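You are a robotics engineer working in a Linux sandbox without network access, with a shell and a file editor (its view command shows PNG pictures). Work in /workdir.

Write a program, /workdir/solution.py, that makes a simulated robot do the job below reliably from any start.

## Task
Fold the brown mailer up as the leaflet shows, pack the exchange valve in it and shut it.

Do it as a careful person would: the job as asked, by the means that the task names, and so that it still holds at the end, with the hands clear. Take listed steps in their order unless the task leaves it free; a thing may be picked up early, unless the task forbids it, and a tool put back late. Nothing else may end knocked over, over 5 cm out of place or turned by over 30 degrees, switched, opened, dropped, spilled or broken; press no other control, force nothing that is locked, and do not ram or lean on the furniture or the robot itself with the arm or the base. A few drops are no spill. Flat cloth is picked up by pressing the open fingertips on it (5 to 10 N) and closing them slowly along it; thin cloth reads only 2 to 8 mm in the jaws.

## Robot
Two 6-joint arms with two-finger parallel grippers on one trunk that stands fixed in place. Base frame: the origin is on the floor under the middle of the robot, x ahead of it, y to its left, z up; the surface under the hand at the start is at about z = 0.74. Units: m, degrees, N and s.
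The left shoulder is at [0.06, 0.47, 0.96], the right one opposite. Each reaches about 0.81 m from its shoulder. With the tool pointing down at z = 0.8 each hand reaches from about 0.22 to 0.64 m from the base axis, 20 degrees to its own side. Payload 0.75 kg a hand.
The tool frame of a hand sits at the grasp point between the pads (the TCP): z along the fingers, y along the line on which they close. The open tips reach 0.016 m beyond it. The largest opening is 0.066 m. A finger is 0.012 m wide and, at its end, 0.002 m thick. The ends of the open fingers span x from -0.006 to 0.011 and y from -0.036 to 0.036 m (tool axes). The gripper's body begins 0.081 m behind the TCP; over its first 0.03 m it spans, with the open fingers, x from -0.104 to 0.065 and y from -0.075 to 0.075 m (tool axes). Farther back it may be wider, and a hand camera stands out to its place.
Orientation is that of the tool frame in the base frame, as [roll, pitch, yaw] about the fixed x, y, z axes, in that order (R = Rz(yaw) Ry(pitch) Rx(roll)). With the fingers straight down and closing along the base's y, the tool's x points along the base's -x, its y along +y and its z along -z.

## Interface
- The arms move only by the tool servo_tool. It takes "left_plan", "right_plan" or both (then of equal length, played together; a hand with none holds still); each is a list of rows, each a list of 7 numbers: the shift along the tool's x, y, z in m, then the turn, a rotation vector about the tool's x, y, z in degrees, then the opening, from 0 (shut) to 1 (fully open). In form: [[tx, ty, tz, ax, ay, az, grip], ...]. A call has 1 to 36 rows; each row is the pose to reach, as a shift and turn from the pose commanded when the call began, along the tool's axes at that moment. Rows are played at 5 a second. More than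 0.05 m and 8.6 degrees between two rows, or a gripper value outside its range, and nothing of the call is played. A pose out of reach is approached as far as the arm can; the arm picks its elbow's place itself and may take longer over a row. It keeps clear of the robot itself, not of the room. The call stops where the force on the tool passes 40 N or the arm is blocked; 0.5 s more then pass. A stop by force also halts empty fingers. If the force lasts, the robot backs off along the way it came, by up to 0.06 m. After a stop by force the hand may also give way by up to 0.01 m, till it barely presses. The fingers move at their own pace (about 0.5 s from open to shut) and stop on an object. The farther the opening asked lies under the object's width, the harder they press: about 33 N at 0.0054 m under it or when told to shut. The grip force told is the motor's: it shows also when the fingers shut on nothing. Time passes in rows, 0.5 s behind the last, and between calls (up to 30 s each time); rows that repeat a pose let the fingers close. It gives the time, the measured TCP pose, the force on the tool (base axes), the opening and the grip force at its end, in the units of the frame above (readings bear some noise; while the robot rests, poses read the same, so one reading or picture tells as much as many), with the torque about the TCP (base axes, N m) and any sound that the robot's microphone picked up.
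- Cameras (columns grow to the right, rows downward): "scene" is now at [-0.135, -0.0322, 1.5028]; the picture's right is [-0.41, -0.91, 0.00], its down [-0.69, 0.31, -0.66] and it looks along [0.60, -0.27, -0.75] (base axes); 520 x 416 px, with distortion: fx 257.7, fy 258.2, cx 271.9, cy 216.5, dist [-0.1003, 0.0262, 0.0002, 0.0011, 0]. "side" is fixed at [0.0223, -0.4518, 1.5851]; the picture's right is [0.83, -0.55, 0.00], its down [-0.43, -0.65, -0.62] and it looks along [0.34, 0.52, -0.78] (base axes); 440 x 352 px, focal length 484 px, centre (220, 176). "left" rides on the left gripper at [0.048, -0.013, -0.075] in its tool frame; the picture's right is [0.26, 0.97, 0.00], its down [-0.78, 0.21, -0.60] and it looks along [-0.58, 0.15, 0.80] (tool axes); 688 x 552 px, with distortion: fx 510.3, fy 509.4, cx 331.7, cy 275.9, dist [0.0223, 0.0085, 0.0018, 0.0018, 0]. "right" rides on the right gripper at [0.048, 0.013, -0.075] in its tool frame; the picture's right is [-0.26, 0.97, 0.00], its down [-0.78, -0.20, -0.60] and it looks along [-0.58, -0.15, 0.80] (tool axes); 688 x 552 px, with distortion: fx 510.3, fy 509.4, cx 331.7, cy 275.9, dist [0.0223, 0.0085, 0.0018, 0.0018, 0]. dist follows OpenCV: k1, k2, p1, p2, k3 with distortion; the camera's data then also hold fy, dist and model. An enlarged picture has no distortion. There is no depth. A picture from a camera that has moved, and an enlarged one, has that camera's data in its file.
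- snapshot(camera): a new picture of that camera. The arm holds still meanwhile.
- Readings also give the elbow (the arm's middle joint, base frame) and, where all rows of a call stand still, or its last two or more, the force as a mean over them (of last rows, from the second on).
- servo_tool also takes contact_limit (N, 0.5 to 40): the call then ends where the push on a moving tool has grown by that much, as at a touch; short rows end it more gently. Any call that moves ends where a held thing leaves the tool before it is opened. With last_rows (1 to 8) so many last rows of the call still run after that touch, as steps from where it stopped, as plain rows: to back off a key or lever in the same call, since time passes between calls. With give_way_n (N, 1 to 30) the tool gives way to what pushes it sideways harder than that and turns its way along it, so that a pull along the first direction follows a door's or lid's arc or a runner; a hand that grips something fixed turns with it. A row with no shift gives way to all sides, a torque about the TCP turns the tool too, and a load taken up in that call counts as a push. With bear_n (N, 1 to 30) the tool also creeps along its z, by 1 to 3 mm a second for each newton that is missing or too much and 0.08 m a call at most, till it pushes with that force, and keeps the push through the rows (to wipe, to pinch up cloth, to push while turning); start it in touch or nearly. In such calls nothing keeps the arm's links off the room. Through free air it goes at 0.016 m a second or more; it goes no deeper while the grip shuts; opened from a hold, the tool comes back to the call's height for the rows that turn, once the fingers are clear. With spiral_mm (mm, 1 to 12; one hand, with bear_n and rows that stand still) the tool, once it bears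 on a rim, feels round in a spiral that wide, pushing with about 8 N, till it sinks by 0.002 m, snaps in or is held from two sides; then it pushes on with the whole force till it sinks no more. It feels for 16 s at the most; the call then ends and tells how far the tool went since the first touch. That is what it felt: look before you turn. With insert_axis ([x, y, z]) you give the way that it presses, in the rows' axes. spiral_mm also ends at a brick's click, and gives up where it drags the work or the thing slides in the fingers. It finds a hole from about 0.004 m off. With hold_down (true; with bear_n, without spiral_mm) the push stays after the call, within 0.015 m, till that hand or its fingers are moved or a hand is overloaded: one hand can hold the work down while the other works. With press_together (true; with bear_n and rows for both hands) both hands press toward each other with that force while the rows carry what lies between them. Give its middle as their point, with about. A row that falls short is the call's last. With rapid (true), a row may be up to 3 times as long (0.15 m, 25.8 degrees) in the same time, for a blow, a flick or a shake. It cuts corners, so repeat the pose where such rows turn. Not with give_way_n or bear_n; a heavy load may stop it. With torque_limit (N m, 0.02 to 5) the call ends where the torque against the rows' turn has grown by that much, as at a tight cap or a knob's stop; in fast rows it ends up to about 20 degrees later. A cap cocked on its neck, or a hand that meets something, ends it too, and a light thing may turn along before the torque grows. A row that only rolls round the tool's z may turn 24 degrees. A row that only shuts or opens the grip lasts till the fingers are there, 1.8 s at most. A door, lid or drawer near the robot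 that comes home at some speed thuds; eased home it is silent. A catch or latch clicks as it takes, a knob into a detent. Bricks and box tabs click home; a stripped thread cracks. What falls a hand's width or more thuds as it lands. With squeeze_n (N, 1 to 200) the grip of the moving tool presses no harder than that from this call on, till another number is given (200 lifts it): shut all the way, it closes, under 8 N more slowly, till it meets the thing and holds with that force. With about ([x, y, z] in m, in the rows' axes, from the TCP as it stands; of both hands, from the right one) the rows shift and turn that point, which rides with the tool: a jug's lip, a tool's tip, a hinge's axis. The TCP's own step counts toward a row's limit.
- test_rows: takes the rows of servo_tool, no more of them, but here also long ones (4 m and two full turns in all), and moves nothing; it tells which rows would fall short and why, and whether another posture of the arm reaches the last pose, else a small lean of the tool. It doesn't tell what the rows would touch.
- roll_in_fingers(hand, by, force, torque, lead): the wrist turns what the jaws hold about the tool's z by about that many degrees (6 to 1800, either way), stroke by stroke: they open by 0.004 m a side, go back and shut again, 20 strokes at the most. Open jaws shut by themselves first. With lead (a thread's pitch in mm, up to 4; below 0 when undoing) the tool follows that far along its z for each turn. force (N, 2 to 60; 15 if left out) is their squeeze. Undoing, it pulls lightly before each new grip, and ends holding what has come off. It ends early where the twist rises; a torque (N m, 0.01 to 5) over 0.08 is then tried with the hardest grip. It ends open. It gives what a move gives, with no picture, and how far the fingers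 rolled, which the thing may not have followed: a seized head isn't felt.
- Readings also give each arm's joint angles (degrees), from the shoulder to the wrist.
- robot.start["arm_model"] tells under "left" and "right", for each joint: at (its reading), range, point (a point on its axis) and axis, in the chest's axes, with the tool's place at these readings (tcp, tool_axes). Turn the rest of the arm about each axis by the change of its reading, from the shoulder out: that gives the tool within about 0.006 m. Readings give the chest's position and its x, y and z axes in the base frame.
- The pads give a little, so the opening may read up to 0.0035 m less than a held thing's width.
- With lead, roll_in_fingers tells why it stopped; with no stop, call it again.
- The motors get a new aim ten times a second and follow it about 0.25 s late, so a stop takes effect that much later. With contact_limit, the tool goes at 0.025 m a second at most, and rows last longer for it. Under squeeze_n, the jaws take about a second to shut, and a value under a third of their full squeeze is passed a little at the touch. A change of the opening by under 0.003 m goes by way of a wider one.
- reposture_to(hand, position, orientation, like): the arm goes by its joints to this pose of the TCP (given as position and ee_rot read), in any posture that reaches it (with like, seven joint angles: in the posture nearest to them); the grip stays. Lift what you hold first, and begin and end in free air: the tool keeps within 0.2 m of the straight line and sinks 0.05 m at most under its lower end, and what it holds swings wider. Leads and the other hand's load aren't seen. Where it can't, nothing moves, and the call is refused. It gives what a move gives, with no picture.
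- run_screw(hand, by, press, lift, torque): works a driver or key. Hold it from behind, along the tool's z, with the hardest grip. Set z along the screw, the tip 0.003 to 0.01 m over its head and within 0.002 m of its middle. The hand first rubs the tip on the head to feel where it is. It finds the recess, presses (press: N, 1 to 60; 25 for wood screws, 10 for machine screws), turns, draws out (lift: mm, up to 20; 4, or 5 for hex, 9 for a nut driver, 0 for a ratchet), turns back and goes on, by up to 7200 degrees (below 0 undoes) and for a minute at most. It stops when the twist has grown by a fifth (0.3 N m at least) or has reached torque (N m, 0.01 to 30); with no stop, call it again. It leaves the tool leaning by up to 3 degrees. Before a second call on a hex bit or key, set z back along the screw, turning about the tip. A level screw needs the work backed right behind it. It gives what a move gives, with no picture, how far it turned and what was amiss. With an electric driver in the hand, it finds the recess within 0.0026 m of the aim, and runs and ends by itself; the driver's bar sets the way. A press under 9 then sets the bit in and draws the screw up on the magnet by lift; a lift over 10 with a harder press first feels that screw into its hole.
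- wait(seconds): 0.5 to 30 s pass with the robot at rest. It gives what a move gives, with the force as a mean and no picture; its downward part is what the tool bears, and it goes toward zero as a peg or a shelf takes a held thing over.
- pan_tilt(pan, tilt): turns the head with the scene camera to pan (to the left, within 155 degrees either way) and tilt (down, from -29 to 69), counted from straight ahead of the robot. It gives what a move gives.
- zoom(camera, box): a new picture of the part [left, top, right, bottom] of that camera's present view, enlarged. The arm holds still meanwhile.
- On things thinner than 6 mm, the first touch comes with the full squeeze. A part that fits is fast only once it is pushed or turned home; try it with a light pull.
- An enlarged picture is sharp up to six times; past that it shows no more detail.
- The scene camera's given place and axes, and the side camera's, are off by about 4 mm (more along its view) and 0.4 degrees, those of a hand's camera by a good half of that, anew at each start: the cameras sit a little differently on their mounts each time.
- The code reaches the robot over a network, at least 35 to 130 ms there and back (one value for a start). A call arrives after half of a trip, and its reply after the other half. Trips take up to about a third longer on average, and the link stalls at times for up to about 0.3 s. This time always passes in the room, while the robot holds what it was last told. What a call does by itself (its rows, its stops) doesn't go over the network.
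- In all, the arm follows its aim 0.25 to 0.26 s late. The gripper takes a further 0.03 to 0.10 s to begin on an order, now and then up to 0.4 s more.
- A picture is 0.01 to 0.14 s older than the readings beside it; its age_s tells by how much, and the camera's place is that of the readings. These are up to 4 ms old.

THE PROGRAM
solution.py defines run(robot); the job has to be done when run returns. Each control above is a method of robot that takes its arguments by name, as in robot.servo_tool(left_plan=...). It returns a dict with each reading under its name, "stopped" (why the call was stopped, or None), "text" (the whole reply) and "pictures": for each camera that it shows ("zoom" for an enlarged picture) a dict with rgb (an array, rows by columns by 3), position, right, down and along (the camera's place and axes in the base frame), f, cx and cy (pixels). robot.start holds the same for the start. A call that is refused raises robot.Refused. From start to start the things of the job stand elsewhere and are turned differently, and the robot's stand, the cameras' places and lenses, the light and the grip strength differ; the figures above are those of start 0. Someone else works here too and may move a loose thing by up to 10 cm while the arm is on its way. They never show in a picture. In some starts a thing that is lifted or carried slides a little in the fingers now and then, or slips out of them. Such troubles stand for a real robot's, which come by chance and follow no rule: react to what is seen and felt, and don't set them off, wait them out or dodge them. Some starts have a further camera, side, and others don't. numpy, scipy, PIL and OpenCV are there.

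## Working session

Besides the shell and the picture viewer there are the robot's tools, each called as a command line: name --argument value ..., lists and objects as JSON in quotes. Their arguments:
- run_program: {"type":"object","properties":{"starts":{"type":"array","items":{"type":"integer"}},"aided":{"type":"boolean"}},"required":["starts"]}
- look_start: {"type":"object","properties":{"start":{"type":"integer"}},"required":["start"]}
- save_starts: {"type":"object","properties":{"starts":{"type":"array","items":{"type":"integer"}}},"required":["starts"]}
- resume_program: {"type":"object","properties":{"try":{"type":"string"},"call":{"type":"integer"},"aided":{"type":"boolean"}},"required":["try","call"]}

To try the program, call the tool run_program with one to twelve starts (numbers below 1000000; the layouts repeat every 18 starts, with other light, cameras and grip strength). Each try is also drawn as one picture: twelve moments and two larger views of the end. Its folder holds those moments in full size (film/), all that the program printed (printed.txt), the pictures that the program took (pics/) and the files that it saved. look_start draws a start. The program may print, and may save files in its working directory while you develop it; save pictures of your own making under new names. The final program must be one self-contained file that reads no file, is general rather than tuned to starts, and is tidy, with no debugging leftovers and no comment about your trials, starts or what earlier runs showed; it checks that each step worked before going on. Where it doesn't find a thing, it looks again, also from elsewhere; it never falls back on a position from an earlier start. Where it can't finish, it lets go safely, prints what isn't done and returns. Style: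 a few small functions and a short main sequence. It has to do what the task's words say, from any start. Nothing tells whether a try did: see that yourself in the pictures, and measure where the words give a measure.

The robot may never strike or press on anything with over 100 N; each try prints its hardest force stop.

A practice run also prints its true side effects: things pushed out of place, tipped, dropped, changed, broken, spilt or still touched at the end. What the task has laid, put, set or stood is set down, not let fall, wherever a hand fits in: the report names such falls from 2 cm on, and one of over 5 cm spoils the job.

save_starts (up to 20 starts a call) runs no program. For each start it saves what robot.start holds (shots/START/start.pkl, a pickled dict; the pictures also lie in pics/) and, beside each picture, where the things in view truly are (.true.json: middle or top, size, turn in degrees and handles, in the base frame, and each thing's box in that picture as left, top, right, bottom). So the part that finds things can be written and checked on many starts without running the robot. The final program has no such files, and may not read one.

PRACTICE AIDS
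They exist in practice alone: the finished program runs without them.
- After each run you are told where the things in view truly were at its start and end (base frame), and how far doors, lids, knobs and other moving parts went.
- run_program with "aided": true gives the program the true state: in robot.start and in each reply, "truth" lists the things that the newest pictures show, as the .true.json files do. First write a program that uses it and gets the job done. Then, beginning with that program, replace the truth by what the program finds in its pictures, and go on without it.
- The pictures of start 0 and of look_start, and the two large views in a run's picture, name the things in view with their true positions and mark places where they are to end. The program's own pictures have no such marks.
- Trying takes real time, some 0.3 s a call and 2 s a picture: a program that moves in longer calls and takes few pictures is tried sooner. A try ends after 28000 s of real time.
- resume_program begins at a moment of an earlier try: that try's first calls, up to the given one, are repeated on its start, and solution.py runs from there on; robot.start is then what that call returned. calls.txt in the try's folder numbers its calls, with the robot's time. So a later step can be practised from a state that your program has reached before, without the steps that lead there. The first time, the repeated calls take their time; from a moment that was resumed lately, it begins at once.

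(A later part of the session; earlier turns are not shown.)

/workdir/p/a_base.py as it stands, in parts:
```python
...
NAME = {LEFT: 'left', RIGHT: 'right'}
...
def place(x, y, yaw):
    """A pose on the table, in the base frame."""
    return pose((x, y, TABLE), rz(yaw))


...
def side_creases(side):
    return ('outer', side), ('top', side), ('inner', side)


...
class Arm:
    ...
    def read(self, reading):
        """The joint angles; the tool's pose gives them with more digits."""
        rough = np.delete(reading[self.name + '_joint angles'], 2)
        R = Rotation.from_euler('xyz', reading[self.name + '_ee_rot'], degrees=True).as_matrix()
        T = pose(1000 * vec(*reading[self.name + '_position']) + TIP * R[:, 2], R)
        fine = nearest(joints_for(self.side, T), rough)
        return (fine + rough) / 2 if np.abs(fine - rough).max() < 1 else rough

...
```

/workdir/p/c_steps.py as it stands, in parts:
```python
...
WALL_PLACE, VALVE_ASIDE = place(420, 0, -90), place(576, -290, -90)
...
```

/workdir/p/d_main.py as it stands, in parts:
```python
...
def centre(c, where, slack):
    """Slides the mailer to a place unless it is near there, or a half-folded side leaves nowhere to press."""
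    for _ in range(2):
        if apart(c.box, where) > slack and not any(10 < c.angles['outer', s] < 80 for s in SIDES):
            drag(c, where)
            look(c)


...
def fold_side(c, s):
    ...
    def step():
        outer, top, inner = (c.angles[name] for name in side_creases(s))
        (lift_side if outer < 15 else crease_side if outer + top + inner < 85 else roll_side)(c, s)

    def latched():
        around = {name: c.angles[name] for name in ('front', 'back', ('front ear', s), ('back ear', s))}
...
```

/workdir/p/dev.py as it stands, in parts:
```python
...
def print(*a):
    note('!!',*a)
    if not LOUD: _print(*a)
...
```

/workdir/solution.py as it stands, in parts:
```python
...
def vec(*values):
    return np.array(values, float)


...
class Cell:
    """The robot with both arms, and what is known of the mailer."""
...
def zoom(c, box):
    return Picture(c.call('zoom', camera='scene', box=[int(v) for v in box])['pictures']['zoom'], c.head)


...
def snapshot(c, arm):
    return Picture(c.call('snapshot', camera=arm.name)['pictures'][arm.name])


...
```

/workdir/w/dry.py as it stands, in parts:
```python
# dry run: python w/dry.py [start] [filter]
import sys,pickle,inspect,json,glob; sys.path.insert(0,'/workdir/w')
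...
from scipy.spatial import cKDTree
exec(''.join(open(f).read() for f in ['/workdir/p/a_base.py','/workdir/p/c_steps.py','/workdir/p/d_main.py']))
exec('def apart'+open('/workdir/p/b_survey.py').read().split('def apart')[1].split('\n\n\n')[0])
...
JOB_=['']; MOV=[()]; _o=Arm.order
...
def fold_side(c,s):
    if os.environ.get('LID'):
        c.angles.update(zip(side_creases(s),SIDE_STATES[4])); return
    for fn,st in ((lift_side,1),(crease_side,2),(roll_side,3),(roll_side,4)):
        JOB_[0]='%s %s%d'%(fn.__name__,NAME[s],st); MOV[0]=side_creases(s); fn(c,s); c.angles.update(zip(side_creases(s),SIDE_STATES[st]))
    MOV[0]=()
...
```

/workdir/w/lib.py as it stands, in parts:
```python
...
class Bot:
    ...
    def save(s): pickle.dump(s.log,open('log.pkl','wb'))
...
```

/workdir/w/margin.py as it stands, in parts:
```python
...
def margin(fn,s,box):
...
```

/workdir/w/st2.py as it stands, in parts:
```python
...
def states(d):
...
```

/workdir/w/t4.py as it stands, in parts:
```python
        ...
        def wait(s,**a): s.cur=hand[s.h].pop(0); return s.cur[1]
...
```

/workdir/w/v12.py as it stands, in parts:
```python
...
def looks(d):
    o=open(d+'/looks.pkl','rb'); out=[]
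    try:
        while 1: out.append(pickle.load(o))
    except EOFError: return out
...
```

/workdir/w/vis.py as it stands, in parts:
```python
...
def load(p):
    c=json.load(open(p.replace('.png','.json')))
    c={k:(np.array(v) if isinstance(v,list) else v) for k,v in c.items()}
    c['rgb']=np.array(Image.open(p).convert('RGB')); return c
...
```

```bash
cd /workdir && python - <<'E'
import pickle,glob,numpy as np
for d in sorted(glob.glob('runs/074_start*')):
    o=open(d+'/states.pkl','rb'); out=[]
    try:
        while 1:
            k,s,r=pickle.load(o)
            if r and 'left_force' in r:
                arms,rest=pickle.loads(s)
                for h,n in((-1,'left'),(1,'right')):
                    F=np.array(r[n+'_force'])
                    out.append((round(float(np.linalg.norm(F))),k,n[0],int(r['time_s']),np.round(F).astype(int).tolist(),round(float(np.linalg.norm(arms[h]['force'])))))
    except EOFError: pass
    print(d[-2:],str(sorted(out,reverse=True)[:3]).replace(', ',','))
E
cat > p/e13.py <<'E'


def run(robot):
    """probe: the force readings through the rest of square_walls, row by row"""
    c=Cell(robot); r=robot.start
    def show(t,r): _print(t,*['%s p%s F%s'%(n[0],f(1000*vec(*r[n+'_position'])),f(r[n+'_force'])) for n in('left','right')],r.get('stopped'))
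    show('start',r)
    r=robot.wait(seconds=1); show('wait',r)
    robot.snapshot(camera='scene'); robot.zoom(camera='scene',box=[170,110,370,270]); robot.snapshot(camera='left'); robot.snapshot(camera='right')
E
./mk p/e13.py
```

```text
37 [(27,243,'l',729,[-3,5,26],22),(27,197,'r',566,[-3,-4,26],22),(27,184,'l',528,[-5,7,25],22)]
39 [(30,216,'l',611,[0,-1,30],25),(29,259,'l',765,[-3,6,28],22),(29,170,'l',452,[-4,6,28],22)]
40 [(28,260,'r',771,[0,0,28],25),(28,237,'l',688,[-4,7,26],22),(28,211,'r',597,[-4,-6,27],22)]
41 [(28,244,'r',735,[2,0,28],25),(28,151,'l',399,[-4,5,27],22),(28,137,'r',338,[-4,-7,27],22)]
46 [(29,150,'r',380,[-4,-6,28],22),(28,155,'r',408,[-2,-4,27],22),(28,151,'r',388,[-4,-5,27],22)]
49 [(30,211,'l',626,[0,-1,30],25),(29,257,'l',790,[-4,6,28],22),(29,235,'l',709,[-5,6,28],22)]
51 [(30,228,'l',638,[2,-2,30],25),(28,275,'r',804,[0,0,28],25),(27,254,'l',732,[-4,7,26],22)]
53 [(30,239,'l',718,[-4,6,29],22),(28,216,'l',639,[0,0,28],25),(27,261,'r',803,[0,0,27],25)]
```

resume_program --try "086_start65" --call 176

```text
start 65: the program ran to its end; ended at 503 s after 5 calls; force stops 1, the hardest at 40 N; side effects: mailer is still touched; mailer front is still touched; picture: runs/087_start65/film.png
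truly, at the start (base frame, m): brown mailer middle [0.262, 0.213, 0.741], turned -87.0 degrees; exchange valve middle [0.441, -0.13, 0.763], turned -17.0 degrees; brown mailer inside top [0.266, 0.214, 0.743], turned -87.0 degrees; brown mailer left back ear middle [0.343, 0.339, 0.741], turned to 0.0 degrees (shut 90.0, open 0.0); brown mailer left lid wing middle [0.432, 0.331, 0.741], turned to 0.0 degrees (shut 90.0, open 0.0); brown mailer back wall middle [0.35, 0.218, 0.741], turned to -0.0 degrees (shut 90.0, open 0.0); brown mailer left outer wall middle [0.256, 0.341, 0.741], turned to -0.0 degrees (shut 90.0, open 0.0); brown mailer left wall top middle [0.254, 0.373, 0.741], turned to 0.0 degrees (shut 90.0, open 0.0); brown mailer lid middle [0.436, 0.222, 0.741], turned to -0.0 degrees (shut 90.0, open 0.0); brown mailer right inner wall middle [0.272, 0.022, 0.741], turned to 0.0 degrees (shut 90.0, open 0.0); brown mailer left inner wall middle [0.252, 0.405, 0.741], turned to 0.0 degrees (shut 90.0, open 0.0); brown mailer right wall top middle [0.27, 0.054, 0.741], turned to 0.0 degrees (shut 90.0, open 0.0); brown mailer right outer wall middle [0.268, 0.086, 0.741], turned to -0.0 degrees (shut 90.0, open 0.0); brown mailer right back ear middle [0.355, 0.097, 0.741], turned to 0.0 degrees (shut 90.0, open 0.0); brown mailer tuck flap middle [0.519, 0.226, 0.741], turned to -0.0 degrees (shut 90.0, open 0.0); brown mailer left front ear middle [0.169, 0.33, 0.741], turned to -0.0 degrees (shut 90.0, open 0.0)
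truly, at the end (base frame, m): brown mailer middle [0.427, -0.001, 0.741], turned -95.0 degrees; exchange valve middle [0.576, -0.301, 0.763], turned -91.0 degrees; brown mailer inside top [0.431, -0.002, 0.743], turned -95.0 degrees; brown mailer front wall middle [0.369, 0.003, 0.77], turned to 92.3 degrees (shut 90.0, open 0.0); brown mailer left front ear middle [0.403, 0.096, 0.768], turned to 89.3 degrees (shut 90.0, open 0.0); brown mailer right front ear middle [0.388, -0.093, 0.768], turned to 91.3 degrees (shut 90.0, open 0.0); brown mailer back wall middle [0.488, -0.006, 0.771], turned to 86.6 degrees (shut 90.0, open 0.0); brown mailer right back ear middle [0.454, -0.098, 0.771], turned to 91.1 degrees (shut 90.0, open 0.0); brown mailer right outer wall middle [0.417, -0.129, 0.742], turned to 0.8 degrees (shut 90.0, open 0.0); brown mailer left outer wall middle [0.437, 0.122, 0.755], turned to 27.7 degrees (shut 90.0, open 0.0); brown mailer left back ear middle [0.469, 0.09, 0.771], turned to 91.8 degrees (shut 90.0, open 0.0); brown mailer left wall top middle [0.439, 0.151, 0.77], turned to 3.1 degrees (shut 90.0, open 0.0); brown mailer lid middle [0.493, -0.007, 0.857], turned to -0.4 degrees (shut 90.0, open 0.0); brown mailer left inner wall middle [0.441, 0.172, 0.793], turned to 17.7 degrees (shut 90.0, open 0.0); brown mailer right wall top middle [0.414, -0.161, 0.742], turned to -0.1 degrees (shut 90.0, open 0.0); brown mailer right lid wing middle [0.484, -0.115, 0.858], turned to 0.1 degrees (shut 90.0, open 0.0)
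truly, parts that move: brown mailer left back ear turns from 90 (shut) to 0 (open) degrees: 0 at the start, -60.7 to 155.7 on the way, 91.8 at the end; brown mailer left lid wing turns from 90 (shut) to 0 (open) degrees: 0 at the start, -16.5 to 46.1 on the way, 2.6 at the end; brown mailer back wall turns from 90 (shut) to 0 (open) degrees: -0 at the start, -0 to 156.8 on the way, 86.6 at the end; brown mailer left outer wall turns from 90 (shut) to 0 (open) degrees: -0 at the start, -0 to 60.9 on the way, 27.7 at the end; brown mailer left wall top turns from 90 (shut) to 0 (open) degrees: 0 at the start, 0 to 8.8 on the way, 3.1 at the end; brown mailer lid turns from 90 (shut) to 0 (open) degrees: -0 at the start, -5.6 to 14.5 on the way, -0.4 at the end; brown mailer right inner wall turns from 90 (shut) to 0 (open) degrees: 0 at the start, 0 to 0.1 on the way, 0.1 at the end; brown mailer left inner wall turns from 90 (shut) to 0 (open) degrees: 0 at the start, 0 to 28.1 on the way, 17.7 at the end
start l p[358, 68, 796] F[1, -2, 2] r p[410, -32, 755] F[-1, -2, 4] stopped in row 3 (right hand): the force on the tool passed its limit at 40 N (the readings are from after the stop); the commanded pose is now the measured one
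wait l p[358, 68, 796] F[1, -1, 1] r p[410, -32, 755] F[0, -1, 1] None
```

```bash
cd /workdir && cp final_085.py solution.py && ls runs/087_start65/pics && python - <<'E'
from PIL import Image
import glob
fs=sorted(glob.glob('/workdir/runs/087_start65/pics/*.png'))
fs=[f for f in fs if 'zoom' in f][-1:]+[f for f in fs if 'left' in f][-1:]+[f for f in fs if 'right' in f][-1:]
out=Image.new('RGB',(1500,400))
for i,f in enumerate(fs): out.paste(Image.open(f).convert('RGB').resize((500,400)),(500*i,0))
out.save('/workdir/w/zs.png')
E
```

```text
220_scene.json
220_scene.png
221_zoom.json
221_zoom.png
222_left.json
222_left.png
223_right.json
223_right.png
```

View /workdir/w/zs.png

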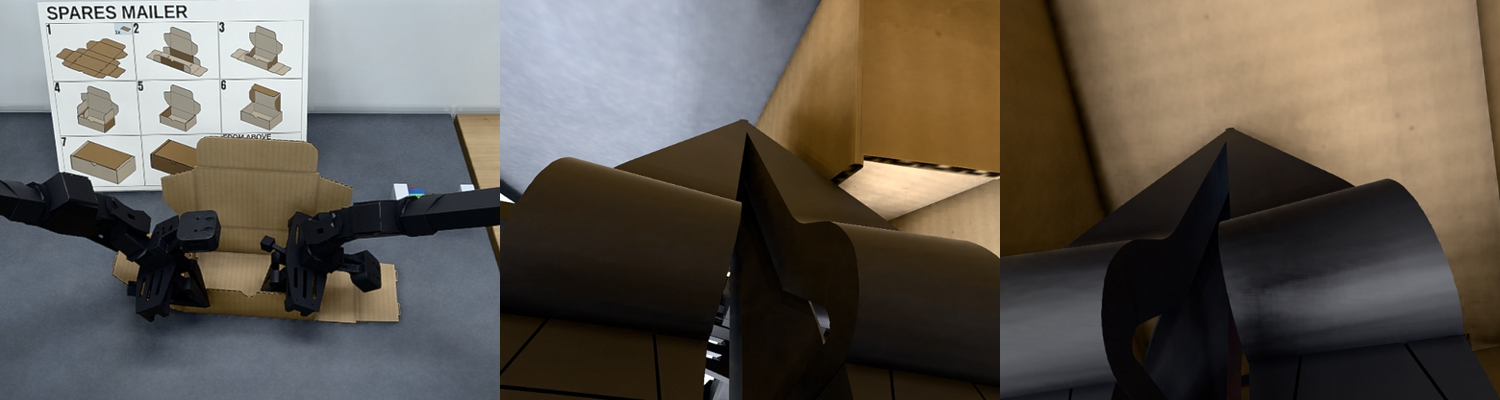

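```bash
cd /workdir && python - <<'E'
p='p/d_main.py'; s=open(p).read()
old="""        outer, top, inner = (c.angles[name] for name in side_creases(s))
        (lift_side if"""
new="""        outer, top, inner = (c.angles[name] for name in side_creases(s))
        if outer + top + inner < 8:     # Rolling takes nearly all of the wrist's turn, so the box has to stand square.
            centre(c, WALL_PLACE, 18)
        (lift_side if"""
assert old in s; open(p,'w').write(s.replace(old,new))
p='w/dry.py'; s=open(p).read()
old="    for fn,st in ((lift_side,1)"
new="    if os.environ.get('SIDE'): c.box=place(*eval(os.environ['SIDE'])); c.angles.update(back=88,front=85); JOB_[0]='straighten '+NAME[s]; MOV[0]=(); centre(c,WALL_PLACE,18)\n"+old
open(p,'w').write(s.replace(old,new,1))
E
for S in "(424,0,-96)" "(432,0,-100)" "(436,6,-92)" "(425,-10,-84)"; do echo $S; SIDE=$S python w/dry.py 0 straighten; done; echo lidstage; python w/dry.py 0 "centre pack"; sed -n 1,40p w/clear.py; python - <<'E'
import pickle,glob,numpy as np
for d in sorted(glob.glob('/workdir/runs/074_start*')):
    o=open(d+'/looks.pkl','rb'); out=[]
    try:
        while 1:
            L=pickle.load(o); a=L['after'][1]
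            if a['front ear',1]>70:
                for s in(-1,1):
                    t=sum(a[k,s] for k in('outer','top','inner'))
                    if a['outer',s]<15: out.append('%s%d/%d'%('LR'[s>0],round(t),sum(L['true'][1].get((k,s),0) for k in('outer','top','inner'))))
    except EOFError: pass
    print(d[-2:],' '.join(out))
E
```

```text
(424,0,-96)
straighten left -1 N q1<39 q3 32..49 q4 25..60 q5 -98..-80 step 5 
straighten left 1 N q1<37 q3 32..51 q4 24..58 q5 -100..-79 step 5 Rwing 8@[120,8,7]
straighten right -1 N q1<30 q3 26..38 q4 28..60 q5 -97..-65 step 5 
straighten right 1 N q1<33 q3 32..61 q4 24..58 q5 -113..-90 step 5 
(432,0,-100)
straighten left -1 N q1<41 q3 31..50 q4 24..64 q5 -98..-78 step 5 Lfront ear 4@[-117,-32,7]
straighten left 1 N q1<33 q3 32..63 q4 23..60 q5 -114..-87 step 5 
straighten right -1 N q1<32 q3 25..37 q4 27..64 q5 -98..-62 step 5 
straighten right 1 N q1<33 q3 32..63 q4 23..60 q5 -114..-87 step 5 
(436,6,-92)
straighten left -1 N q1<38 q3 32..49 q4 26..59 q5 -97..-82 step 5 
straighten left 1 N q1<38 q3 32..49 q4 28..57 q5 -98..-82 step 5 
straighten right -1 N q1<30 q3 27..37 q4 29..59 q5 -96..-67 step 5 
straighten right 1 N q1<33 q3 32..55 q4 28..57 q5 -112..-92 step 5 
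(425,-10,-84)
straighten left -1 N q1<37 q3 32..49 q4 24..58 q5 -100..-77 step 5 
straighten left 1 N q1<38 q3 32..49 q4 25..61 q5 -100..-80 step 5 
straighten right -1 N q1<29 q3 29..38 q4 28..58 q5 -97..-69 step 5 Lwing 7@[-100,-20,65]
straighten right 1 N q1<35 q3 32..57 q4 26..61 q5 -111..-91 step 5 
lidstage
centre pack the valve -1 N q1<29 q3 28..40 q4 29..57 q5 -97..-70 step 5 
centre pack the valve 1 N q1<29 q3 25..39 q4 25..56 q5 -93..-62 step 6 
import sys; sys.path.insert(0,'/workdir/p')
from a_base import *
from scipy.spatial import cKDTree
def blk(x0,x1,y0,y1,d0,d1,s=5):
    g=np.stack(np.meshgrid(*[np.linspace(a,b,max(2,int(abs(b-a)/s)+1)) for a,b in((x0,x1),(y0,y1),(-d0,-d1))]),-1).reshape(-1,3); return g
def gripper(side,g):
    fing=np.vstack([blk(max(-28,-3.5-.36*d),min(28,8.5+.29*d),s*(g/2+min(7,.105*d)),s*(g/2+min(28,2+.4*d)),d,d,4) for d in range(30,91,4) for s in(1,-1)])
    tip=np.vstack([blk(-3.5-.36*d,8.5+.29*d,s*(g/2+.105*d),s*(g/2+2+.4*d),d,d,3) for d in range(0,30,3) for s in(1,-1)])
    return dict(tip=tip,fing=fing,rail=blk(-18,29,-75,75,90,116),cam=blk(29,62,13*side-11,13*side+11,87,107),mount=blk(-115,-38,-21,21,110,155),wrist=blk(-38,25,-26,26,116,235,8))
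def cloud(side,T,g,box):
    P={k:carry(T,v) for k,v in gripper(side,g).items()}
    q=joints_for(side,box@T)[0]; pts=carry(np.linalg.inv(box),chain(side,q)[1])
    ax=np.linspace(pts[2],pts[3],30); P['arm']=np.vstack([ax+d*25*e for e in np.eye(3) for d in(1,-1)])
    return P,q
def pdist(P,name,ang):
    L=carry(np.linalg.inv(folded(name,ang)),P); o=PANELS[name][3]; a=o; b=np.roll(o,-1,0); p=L[:,None,:2]
    t=np.clip(((p-a)*(b-a)).sum(-1)/((b-a)**2).sum(-1),0,1); d=np.linalg.norm(p-a-t[...,None]*(b-a),axis=-1).min(1)
    ins=(((a[:,1]>p[...,1])!=(b[:,1]>p[...,1]))&(p[...,0]<(b[:,0]-a[:,0])*(p[...,1]-a[:,1])/(b[:,1]-a[:,1]+1e-9)+a[:,0])).sum(1)%2
    return np.hypot(np.where(ins,0,d),np.maximum(abs(L[:,2]-1.5)-1.5,0)).min()
def report(tag,ang,hands,box=place(375,20,-90),lim=14,leaf=None,quiet=False):
    out=[]; C={}; qs=''
    for s,(T,g) in hands.items():
        try: C[s],q=cloud(s,T,g,box)
        except Trouble: out.append('%s UNREACHABLE'%NAME[s]); continue
        qs+=' q%s%s'%(NAME[s][0],np.round(q).astype(int).tolist())
        for k,P in C[s].items():
            W=carry(box,P); D={}
            if k not in('tip',): D['table']=P[:,2].min()
            D['slab']=np.hypot(np.maximum(W[:,0]-176,0),np.maximum(W[:,2]-835,0)).min()
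            if leaf: D['leaf']=((leaf-W[:,0])*.94+(W[:,2]-740)*.34).min()
            if k!='tip':
                for n in PANELS:
                    if abs(folded(n,ang)-np.eye(4)).max()>.01: D[n if isinstance(n,str) else NAME[n[1]][0].upper()+n[0]]=pdist(P,n,ang)
            out+=['%s.%s-%s %d'%(NAME[s][0],k,n,d) for n,d in D.items() if d<(lim if k!='fing' else min(lim,6))]
    if len(C)==2:
        t={k:cKDTree(v) for k,v in C[RIGHT].items()}
        d=min((t[b].query(P)[0].min(),a,b) for a,P in C[LEFT].items() for b in t)
        if d[0]<45: out.append('HANDS %d %s-%s'%d)
    print(tag,'' if quiet else qs,'|',', '.join(out))
37 L1/0 R0/0 L16/15 R1/0 R1/0 R1/0 R1/0 R14/14
39 L0/0 R1/0 L12/12 R1/0 R1/0 R0/0 R1/0 R0/0 R13/14
40 L0/0 R0/0 L12/12 R1/0 R1/0 R0/0 R0/0 R14/15
41 L1/0 R0/0 L15/15 R1/0 R1/0 R0/0 R0/0 R16/16
46 L1/0 R1/0 L15/16 R2/1 R1/0 R1/0 R1/0 R12/13
49 L1/0 R1/0 L14/15 R1/0 R1/0 R1/0 R1/0 R15/16
51 L1/0 R0/0 L15/16 R1/0 R1/0 R0/0 R0/0 R13/14
53 L1/0 R1/0 L13/13 R1/0 R1/0 R1/0 R1/0 R15/16
```

```bash
cd /workdir && ./mkfinal && diff final_085.py solution.py; cp solution.py final_088.py
```

```text
1372 lines
1319a1320,1321
>         if outer + top + inner < 8:     # Rolling takes nearly all of the wrist's turn, so the box has to stand square.
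>             centre(c, WALL_PLACE, 18)
```

run_program --starts '[72,73,74,75,76,77,78,79,83,85]'

```text
start 72: the program ran to its end; ended at 1043 s after 341 calls; force stops 2, the hardest at 40 N; side effects: none; picture: runs/088_start72/film.png
truly, at the start (base frame, m): brown mailer middle [0.287, -0.005, 0.741], turned -66.0 degrees; exchange valve middle [0.435, -0.263, 0.763], turned -63.0 degrees; brown mailer inside top [0.29, -0.003, 0.743], turned -66.0 degrees; brown mailer right inner wall middle [0.364, -0.18, 0.741], turned to 0.0 degrees (shut 90.0, open 0.0); brown mailer left outer wall middle [0.235, 0.112, 0.741], turned to -0.0 degrees (shut 90.0, open 0.0); brown mailer left back ear middle [0.317, 0.141, 0.741], turned to 0.0 degrees (shut 90.0, open 0.0); brown mailer back wall middle [0.367, 0.031, 0.741], turned to -0.0 degrees (shut 90.0, open 0.0); brown mailer left wall top middle [0.222, 0.141, 0.741], turned to 0.0 degrees (shut 90.0, open 0.0); brown mailer right wall top middle [0.352, -0.151, 0.741], turned to 0.0 degrees (shut 90.0, open 0.0); brown mailer left front ear middle [0.158, 0.071, 0.741], turned to -0.0 degrees (shut 90.0, open 0.0); brown mailer front wall middle [0.206, -0.04, 0.741], turned to 0.0 degrees (shut 90.0, open 0.0); brown mailer left inner wall middle [0.209, 0.17, 0.741], turned to 0.0 degrees (shut 90.0, open 0.0); brown mailer right outer wall middle [0.338, -0.121, 0.741], turned to -0.0 degrees (shut 90.0, open 0.0); brown mailer left lid wing middle [0.403, 0.166, 0.741], turned to 0.0 degrees (shut 90.0, open 0.0); brown mailer lid middle [0.446, 0.066, 0.741], turned to -0.0 degrees (shut 90.0, open 0.0); brown mailer right back ear middle [0.415, -0.08, 0.741], turned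 to 0.0 degrees (shut 90.0, open 0.0)
truly, at the end (base frame, m): brown mailer middle [0.406, -0.007, 0.741], turned -92.0 degrees; exchange valve middle [0.411, -0.005, 0.766], turned -93.0 degrees; brown mailer inside top [0.41, -0.007, 0.743], turned -92.0 degrees; brown mailer left wall top middle [0.409, 0.088, 0.8], turned to 87.5 degrees (shut 90.0, open 0.0); brown mailer right wall top middle [0.402, -0.102, 0.8], turned to 87.1 degrees (shut 90.0, open 0.0); brown mailer left outer wall middle [0.409, 0.092, 0.771], turned to 89.5 degrees (shut 90.0, open 0.0); brown mailer right outer wall middle [0.402, -0.105, 0.771], turned to 89.5 degrees (shut 90.0, open 0.0); brown mailer left front ear middle [0.376, 0.089, 0.77], turned to 89.5 degrees (shut 90.0, open 0.0); brown mailer right front ear middle [0.369, -0.101, 0.77], turned to 89.5 degrees (shut 90.0, open 0.0); brown mailer left inner wall middle [0.409, 0.084, 0.771], turned to 91.8 degrees (shut 90.0, open 0.0); brown mailer left lid wing middle [0.409, 0.08, 0.776], turned to 90.2 degrees (shut 90.0, open 0.0); brown mailer right inner wall middle [0.403, -0.098, 0.771], turned to 92.2 degrees (shut 90.0, open 0.0); brown mailer right lid wing middle [0.403, -0.093, 0.776], turned to 91.4 degrees (shut 90.0, open 0.0); brown mailer right back ear middle [0.435, -0.103, 0.769], turned to 89.5 degrees (shut 90.0, open 0.0); brown mailer left back ear middle [0.441, 0.087, 0.769], turned to 89.5 degrees (shut 90.0, open 0.0); brown mailer lid middle [0.406, -0.007, 0.797], turned to 91.2 degrees (shut 90.0, open 0.0)
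truly, parts that move: brown mailer right inner wall turns from 90 (shut) to 0 (open) degrees: 0 at the start, 0 to 109.6 on the way, 92.2 at the end; brown mailer left outer wall turns from 90 (shut) to 0 (open) degrees: -0 at the start, -0 to 90.5 on the way, 89.5 at the end; brown mailer left back ear turns from 90 (shut) to 0 (open) degrees: 0 at the start, -63.7 to 154.6 on the way, 89.5 at the end; brown mailer back wall turns from 90 (shut) to 0 (open) degrees: -0 at the start, -0 to 157.7 on the way, 91.3 at the end; brown mailer left wall top turns from 90 (shut) to 0 (open) degrees: 0 at the start, -0.1 to 98.8 on the way, 87.5 at the end; brown mailer right wall top turns from 90 (shut) to 0 (open) degrees: 0 at the start, -1.6 to 98.5 on the way, 87.1 at the end; brown mailer left front ear turns from 90 (shut) to 0 (open) degrees: -0 at the start, -40.5 to 150.1 on the way, 89.5 at the end; brown mailer front wall turns from 90 (shut) to 0 (open) degrees: 0 at the start, 0 to 151.4 on the way, 89 at the end
roll the left side into its slots: a move was stopped (stopped in row 5 (right hand): the force on the tool passed its limit at 40 N (the readings are from after the stop); the commanded pose is now the measured one)
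roll the left side into its slots: a move was stopped (stopped in row 7 (right hand): the force on the tool passed its limit at 40 N (the readings are from after the stop); the commanded pose is now the measured one)
The mailer is folded, packed and shut.

start 73: the program ran to its end; ended at 1060 s after 342 calls; force stops 1, the hardest at 40 N; side effects: none; picture: runs/088_start73/film.png
truly, at the start (base frame, m): brown mailer middle [0.265, 0.113, 0.741], turned -101.0 degrees; exchange valve middle [0.387, -0.107, 0.763], turned -39.0 degrees; brown mailer inside top [0.269, 0.112, 0.743], turned -101.0 degrees; brown mailer left back ear middle [0.374, 0.214, 0.741], turned to 0.0 degrees (shut 90.0, open 0.0); brown mailer right back ear middle [0.326, -0.023, 0.741], turned to 0.0 degrees (shut 90.0, open 0.0); brown mailer left lid wing middle [0.459, 0.184, 0.741], turned to 0.0 degrees (shut 90.0, open 0.0); brown mailer left inner wall middle [0.303, 0.301, 0.741], turned to 0.0 degrees (shut 90.0, open 0.0); brown mailer right lid wing middle [0.416, -0.028, 0.741], turned to 0.0 degrees (shut 90.0, open 0.0); brown mailer left wall top middle [0.297, 0.269, 0.741], turned to 0.0 degrees (shut 90.0, open 0.0); brown mailer right wall top middle [0.234, -0.044, 0.741], turned to 0.0 degrees (shut 90.0, open 0.0); brown mailer right inner wall middle [0.227, -0.075, 0.741], turned to 0.0 degrees (shut 90.0, open 0.0); brown mailer right outer wall middle [0.24, -0.012, 0.741], turned to -0.0 degrees (shut 90.0, open 0.0); brown mailer left outer wall middle [0.29, 0.238, 0.741], turned to -0.0 degrees (shut 90.0, open 0.0); brown mailer back wall middle [0.352, 0.095, 0.741], turned to -0.0 degrees (shut 90.0, open 0.0); brown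 mailer lid middle [0.436, 0.078, 0.741], turned to -0.0 degrees (shut 90.0, open 0.0); brown mailer tuck flap middle [0.517, 0.062, 0.741], turned to -0.0 degrees (shut 90.0, open 0.0)
truly, at the end (base frame, m): brown mailer middle [0.404, -0.007, 0.741], turned -91.0 degrees; exchange valve middle [0.409, -0.007, 0.766], turned -92.0 degrees; brown mailer inside top [0.408, -0.007, 0.743], turned -91.0 degrees; brown mailer left wall top middle [0.407, 0.088, 0.8], turned to 87.2 degrees (shut 90.0, open 0.0); brown mailer right wall top middle [0.402, -0.102, 0.8], turned to 88.6 degrees (shut 90.0, open 0.0); brown mailer left outer wall middle [0.407, 0.092, 0.771], turned to 89.5 degrees (shut 90.0, open 0.0); brown mailer right outer wall middle [0.402, -0.105, 0.771], turned to 89.5 degrees (shut 90.0, open 0.0); brown mailer left front ear middle [0.373, 0.089, 0.77], turned to 89.5 degrees (shut 90.0, open 0.0); brown mailer left inner wall middle [0.406, 0.084, 0.771], turned to 92.0 degrees (shut 90.0, open 0.0); brown mailer left lid wing middle [0.407, 0.08, 0.776], turned to 90.9 degrees (shut 90.0, open 0.0); brown mailer right inner wall middle [0.402, -0.098, 0.771], turned to 90.7 degrees (shut 90.0, open 0.0); brown mailer right lid wing middle [0.403, -0.093, 0.776], turned to 92.1 degrees (shut 90.0, open 0.0); brown mailer right back ear middle [0.435, -0.103, 0.769], turned to 89.5 degrees (shut 90.0, open 0.0); brown mailer left back ear middle [0.439, 0.087, 0.769], turned to 89.5 degrees (shut 90.0, open 0.0); brown mailer lid middle [0.405, -0.007, 0.797], turned to 91.4 degrees (shut 90.0, open 0.0); brown mailer front wall middle [0.345, -0.006, 0.77], turned to 89.0 degrees (shut 90.0, open 0.0)
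truly, parts that move: brown mailer left back ear turns from 90 (shut) to 0 (open) degrees: 0 at the start, -59.4 to 153.2 on the way, 89.5 at the end; brown mailer right back ear turns from 90 (shut) to 0 (open) degrees: 0 at the start, -59.4 to 156 on the way, 89.5 at the end; brown mailer left lid wing turns from 90 (shut) to 0 (open) degrees: 0 at the start, -17 to 154.1 on the way, 90.9 at the end; brown mailer left inner wall turns from 90 (shut) to 0 (open) degrees: 0 at the start, 0 to 109.5 on the way, 92 at the end; brown mailer right lid wing turns from 90 (shut) to 0 (open) degrees: 0 at the start, 0 to 155.4 on the way, 92.1 at the end; brown mailer left wall top turns from 90 (shut) to 0 (open) degrees: 0 at the start, -0.2 to 98.7 on the way, 87.2 at the end; brown mailer right wall top turns from 90 (shut) to 0 (open) degrees: 0 at the start, -0.3 to 98.5 on the way, 88.6 at the end; brown mailer right inner wall turns from 90 (shut) to 0 (open) degrees: 0 at the start, 0 to 109 on the way, 90.7 at the end
set the valve aside: a hand has lost its hold
roll the left side into its slots: a move was stopped (stopped in row 4 (right hand): the force on the tool passed its limit at 40 N (the readings are from after the stop); the commanded pose is now the measured one)
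The mailer is folded, packed and shut.

start 74: the program ran to its end; ended at 968 s after 316 calls; force stops 0; side effects: none; picture: runs/088_start74/film.png
truly, at the start (base frame, m): brown mailer middle [0.373, 0.084, 0.741], turned -58.0 degrees; exchange valve middle [0.346, -0.184, 0.763], turned 104.0 degrees; brown mailer inside top [0.377, 0.086, 0.743], turned -58.0 degrees; brown mailer right front ear middle [0.364, -0.065, 0.741], turned to -0.0 degrees (shut 90.0, open 0.0); brown mailer right wall top middle [0.458, -0.052, 0.741], turned to 0.0 degrees (shut 90.0, open 0.0); brown mailer right outer wall middle [0.441, -0.024, 0.741], turned to -0.0 degrees (shut 90.0, open 0.0); brown mailer right inner wall middle [0.475, -0.079, 0.741], turned to 0.0 degrees (shut 90.0, open 0.0); brown mailer front wall middle [0.299, 0.038, 0.741], turned to 0.0 degrees (shut 90.0, open 0.0); brown mailer left back ear middle [0.383, 0.233, 0.741], turned to 0.0 degrees (shut 90.0, open 0.0); brown mailer left outer wall middle [0.306, 0.192, 0.741], turned to -0.0 degrees (shut 90.0, open 0.0); brown mailer left lid wing middle [0.465, 0.269, 0.741], turned to 0.0 degrees (shut 90.0, open 0.0); brown mailer left wall top middle [0.289, 0.22, 0.741], turned to 0.0 degrees (shut 90.0, open 0.0); brown mailer back wall middle [0.448, 0.131, 0.741], turned to -0.0 degrees (shut 90.0, open 0.0); brown mailer left inner wall middle [0.272, 0.247, 0.741], turned to 0.0 degrees (shut 90.0, open 0.0); brown mailer right back ear middle [0.511, 0.027, 0.741], turned to 0.0 degrees (shut 90.0, open 0.0); brown mailer lid middle [0.521, 0.176, 0.741], turned to -0.0 degrees (shut 90.0, open 0.0)
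truly, at the end (base frame, m): brown mailer middle [0.4, -0.005, 0.741], turned -91.0 degrees; exchange valve middle [0.404, -0.006, 0.766], turned 87.0 degrees; brown mailer inside top [0.404, -0.005, 0.743], turned -91.0 degrees; brown mailer left wall top middle [0.402, 0.09, 0.8], turned to 87.4 degrees (shut 90.0, open 0.0); brown mailer right wall top middle [0.398, -0.1, 0.8], turned to 88.5 degrees (shut 90.0, open 0.0); brown mailer left outer wall middle [0.402, 0.093, 0.771], turned to 89.5 degrees (shut 90.0, open 0.0); brown mailer left front ear middle [0.368, 0.091, 0.77], turned to 89.5 degrees (shut 90.0, open 0.0); brown mailer right outer wall middle [0.398, -0.104, 0.771], turned to 89.5 degrees (shut 90.0, open 0.0); brown mailer left inner wall middle [0.401, 0.086, 0.771], turned to 91.9 degrees (shut 90.0, open 0.0); brown mailer left lid wing middle [0.401, 0.081, 0.776], turned to 91.5 degrees (shut 90.0, open 0.0); brown mailer right front ear middle [0.364, -0.1, 0.77], turned to 89.5 degrees (shut 90.0, open 0.0); brown mailer right inner wall middle [0.398, -0.097, 0.771], turned to 90.8 degrees (shut 90.0, open 0.0); brown mailer left back ear middle [0.434, 0.089, 0.769], turned to 89.5 degrees (shut 90.0, open 0.0); brown mailer right lid wing middle [0.398, -0.091, 0.776], turned to 92.0 degrees (shut 90.0, open 0.0); brown mailer right back ear middle [0.43, -0.101, 0.769], turned to 89.5 degrees (shut 90.0, open 0.0); brown mailer lid middle [0.4, -0.005, 0.797], turned to 91.2 degrees (shut 90.0, open 0.0)
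truly, parts that move: brown mailer right front ear turns from 90 (shut) to 0 (open) degrees: -0 at the start, -35.6 to 152.3 on the way, 89.5 at the end; brown mailer right wall top turns from 90 (shut) to 0 (open) degrees: 0 at the start, -1.6 to 98.5 on the way, 88.5 at the end; brown mailer right outer wall turns from 90 (shut) to 0 (open) degrees: -0 at the start, -0 to 90.6 on the way, 89.5 at the end; brown mailer right inner wall turns from 90 (shut) to 0 (open) degrees: 0 at the start, 0 to 98.7 on the way, 90.8 at the end; brown mailer front wall turns from 90 (shut) to 0 (open) degrees: 0 at the start, 0 to 150.2 on the way, 89 at the end; brown mailer left back ear turns from 90 (shut) to 0 (open) degrees: 0 at the start, -58.6 to 151.9 on the way, 89.5 at the end; brown mailer left outer wall turns from 90 (shut) to 0 (open) degrees: -0 at the start, -0 to 90.5 on the way, 89.5 at the end; brown mailer left lid wing turns from 90 (shut) to 0 (open) degrees: 0 at the start, -17.3 to 155.7 on the way, 91.5 at the end
The mailer is folded, packed and shut.

start 75: the program ran to its end; ended at 990 s after 323 calls; force stops 0; side effects: none; picture: runs/088_start75/film.png
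truly, at the start (base frame, m): brown mailer middle [0.3, 0.086, 0.741], turned -120.0 degrees; exchange valve middle [0.3, -0.203, 0.763], turned -70.0 degrees; brown mailer inside top [0.304, 0.084, 0.743], turned -120.0 degrees; brown mailer left outer wall middle [0.363, 0.197, 0.741], turned to -0.0 degrees (shut 90.0, open 0.0); brown mailer left wall top middle [0.379, 0.225, 0.741], turned to 0.0 degrees (shut 90.0, open 0.0); brown mailer left inner wall middle [0.395, 0.253, 0.741], turned to 0.0 degrees (shut 90.0, open 0.0); brown mailer left back ear middle [0.435, 0.149, 0.741], turned to 0.0 degrees (shut 90.0, open 0.0); brown mailer left front ear middle [0.285, 0.235, 0.741], turned to -0.0 degrees (shut 90.0, open 0.0); brown mailer right back ear middle [0.316, -0.062, 0.741], turned to 0.0 degrees (shut 90.0, open 0.0); brown mailer right wall top middle [0.221, -0.053, 0.741], turned to 0.0 degrees (shut 90.0, open 0.0); brown mailer right inner wall middle [0.205, -0.08, 0.741], turned to 0.0 degrees (shut 90.0, open 0.0); brown mailer right outer wall middle [0.237, -0.024, 0.741], turned to -0.0 degrees (shut 90.0, open 0.0); brown mailer back wall middle [0.377, 0.043, 0.741], turned to -0.0 degrees (shut 90.0, open 0.0); brown mailer right lid wing middle [0.399, -0.095, 0.741], turned to 0.0 degrees (shut 90.0, open 0.0); brown mailer front wall middle [0.224, 0.13, 0.741], turned to 0.0 degrees (shut 90.0, open 0.0); brown mailer left lid wing middle [0.506, 0.094, 0.741], turned to 0.0 degrees (shut 90.0, open 0.0)
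truly, at the end (base frame, m): brown mailer middle [0.399, -0.015, 0.741], turned -94.0 degrees; exchange valve middle [0.406, -0.014, 0.766], turned -94.0 degrees; brown mailer inside top [0.403, -0.015, 0.743], turned -94.0 degrees; brown mailer left wall top middle [0.405, 0.08, 0.8], turned to 90.3 degrees (shut 90.0, open 0.0); brown mailer right wall top middle [0.393, -0.11, 0.799], turned to 90.9 degrees (shut 90.0, open 0.0); brown mailer left outer wall middle [0.405, 0.084, 0.771], turned to 89.5 degrees (shut 90.0, open 0.0); brown mailer right outer wall middle [0.393, -0.113, 0.771], turned to 89.5 degrees (shut 90.0, open 0.0); brown mailer left front ear middle [0.371, 0.082, 0.771], turned to 89.5 degrees (shut 90.0, open 0.0); brown mailer right front ear middle [0.359, -0.107, 0.771], turned to 89.5 degrees (shut 90.0, open 0.0); brown mailer left lid wing middle [0.405, 0.073, 0.776], turned to 88.9 degrees (shut 90.0, open 0.0); brown mailer left inner wall middle [0.405, 0.077, 0.771], turned to 89.0 degrees (shut 90.0, open 0.0); brown mailer right inner wall middle [0.393, -0.106, 0.771], turned to 88.4 degrees (shut 90.0, open 0.0); brown mailer right lid wing middle [0.394, -0.102, 0.776], turned to 89.2 degrees (shut 90.0, open 0.0); brown mailer right back ear middle [0.425, -0.112, 0.769], turned to 89.5 degrees (shut 90.0, open 0.0); brown mailer left back ear middle [0.438, 0.078, 0.769], turned to 89.5 degrees (shut 90.0, open 0.0); brown mailer lid middle [0.4, -0.015, 0.797], turned to 91.3 degrees (shut 90.0, open 0.0)
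truly, parts that move: brown mailer left outer wall turns from 90 (shut) to 0 (open) degrees: -0 at the start, -0.1 to 90.5 on the way, 89.5 at the end; brown mailer left wall top turns from 90 (shut) to 0 (open) degrees: 0 at the start, -0.1 to 98.9 on the way, 90.3 at the end; brown mailer left inner wall turns from 90 (shut) to 0 (open) degrees: 0 at the start, 0 to 109.6 on the way, 89 at the end; brown mailer left back ear turns from 90 (shut) to 0 (open) degrees: 0 at the start, -60.9 to 152.8 on the way, 89.5 at the end; brown mailer left front ear turns from 90 (shut) to 0 (open) degrees: -0 at the start, -42.6 to 149.2 on the way, 89.5 at the end; brown mailer right back ear turns from 90 (shut) to 0 (open) degrees: 0 at the start, -60.9 to 154.5 on the way, 89.5 at the end; brown mailer right wall top turns from 90 (shut) to 0 (open) degrees: 0 at the start, -1.6 to 98.6 on the way, 90.9 at the end; brown mailer right inner wall turns from 90 (shut) to 0 (open) degrees: 0 at the start, -0.1 to 100 on the way, 88.4 at the end
The mailer is folded, packed and shut.

start 76: the program ran to its end; ended at 1008 s after 325 calls; force stops 1, the hardest at 40 N; side effects: none; picture: runs/088_start76/film.png
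truly, at the start (base frame, m): brown mailer middle [0.32, 0.021, 0.741], turned -83.0 degrees; exchange valve middle [0.491, -0.175, 0.763], turned 6.0 degrees; brown mailer inside top [0.324, 0.021, 0.743], turned -83.0 degrees; brown mailer left outer wall middle [0.306, 0.148, 0.741], turned to -0.0 degrees (shut 90.0, open 0.0); brown mailer back wall middle [0.408, 0.031, 0.741], turned to -0.0 degrees (shut 90.0, open 0.0); brown mailer right wall top middle [0.339, -0.138, 0.741], turned to 0.0 degrees (shut 90.0, open 0.0); brown mailer left back ear middle [0.393, 0.151, 0.741], turned to 0.0 degrees (shut 90.0, open 0.0); brown mailer right inner wall middle [0.342, -0.17, 0.741], turned to 0.0 degrees (shut 90.0, open 0.0); brown mailer right outer wall middle [0.335, -0.106, 0.741], turned to -0.0 degrees (shut 90.0, open 0.0); brown mailer left wall top middle [0.302, 0.18, 0.741], turned to 0.0 degrees (shut 90.0, open 0.0); brown mailer right front ear middle [0.248, -0.109, 0.741], turned to -0.0 degrees (shut 90.0, open 0.0); brown mailer front wall middle [0.233, 0.011, 0.741], turned to 0.0 degrees (shut 90.0, open 0.0); brown mailer left front ear middle [0.221, 0.131, 0.741], turned to -0.0 degrees (shut 90.0, open 0.0); brown mailer left inner wall middle [0.299, 0.211, 0.741], turned to 0.0 degrees (shut 90.0, open 0.0); brown mailer right back ear middle [0.42, -0.09, 0.741], turned to 0.0 degrees (shut 90.0, open 0.0); brown mailer left lid wing middle [0.483, 0.148, 0.741], turned to 0.0 degrees (shut 90.0, open 0.0)
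truly, at the end (base frame, m): brown mailer middle [0.403, -0.005, 0.741], turned -90.0 degrees; exchange valve middle [0.407, -0.004, 0.766], turned -90.0 degrees; brown mailer inside top [0.407, -0.005, 0.743], turned -90.0 degrees; brown mailer left wall top middle [0.404, 0.09, 0.8], turned to 87.6 degrees (shut 90.0, open 0.0); brown mailer right wall top middle [0.403, -0.101, 0.8], turned to 87.4 degrees (shut 90.0, open 0.0); brown mailer left outer wall middle [0.404, 0.093, 0.771], turned to 89.5 degrees (shut 90.0, open 0.0); brown mailer right outer wall middle [0.403, -0.104, 0.771], turned to 89.5 degrees (shut 90.0, open 0.0); brown mailer left front ear middle [0.371, 0.09, 0.77], turned to 89.5 degrees (shut 90.0, open 0.0); brown mailer left inner wall middle [0.404, 0.086, 0.771], turned to 91.7 degrees (shut 90.0, open 0.0); brown mailer right front ear middle [0.37, -0.1, 0.77], turned to 89.5 degrees (shut 90.0, open 0.0); brown mailer left lid wing middle [0.404, 0.081, 0.776], turned to 91.0 degrees (shut 90.0, open 0.0); brown mailer right inner wall middle [0.403, -0.097, 0.771], turned to 91.9 degrees (shut 90.0, open 0.0); brown mailer right lid wing middle [0.403, -0.092, 0.776], turned to 90.2 degrees (shut 90.0, open 0.0); brown mailer right back ear middle [0.435, -0.101, 0.769], turned to 89.5 degrees (shut 90.0, open 0.0); brown mailer left back ear middle [0.436, 0.089, 0.769], turned to 89.5 degrees (shut 90.0, open 0.0); brown mailer lid middle [0.404, -0.005, 0.797], turned to 91.1 degrees (shut 90.0, open 0.0)
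truly, parts that move: brown mailer left outer wall turns from 90 (shut) to 0 (open) degrees: -0 at the start, -0 to 90.5 on the way, 89.5 at the end; brown mailer back wall turns from 90 (shut) to 0 (open) degrees: -0 at the start, -0 to 155.9 on the way, 91.3 at the end; brown mailer right wall top turns from 90 (shut) to 0 (open) degrees: 0 at the start, -0.2 to 98.7 on the way, 87.4 at the end; brown mailer left back ear turns from 90 (shut) to 0 (open) degrees: 0 at the start, -57.6 to 152.2 on the way, 89.5 at the end; brown mailer right inner wall turns from 90 (shut) to 0 (open) degrees: 0 at the start, 0 to 101.6 on the way, 91.9 at the end; brown mailer right outer wall turns from 90 (shut) to 0 (open) degrees: -0 at the start, -0.4 to 90.6 on the way, 89.5 at the end; brown mailer left wall top turns from 90 (shut) to 0 (open) degrees: 0 at the start, 0 to 99.2 on the way, 87.6 at the end; brown mailer right front ear turns from 90 (shut) to 0 (open) degrees: -0 at the start, -29.1 to 154.4 on the way, 89.5 at the end
roll the left side into its slots: a move was stopped (stopped in row 4 (right hand): the force on the tool passed its limit at 40 N (the readings are from after the stop); the commanded pose is now the measured one)
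The mailer is folded, packed and shut.

start 77: the program ran to its end; ended at 1167 s after 372 calls; force stops 0; side effects: none; picture: runs/088_start77/film.png
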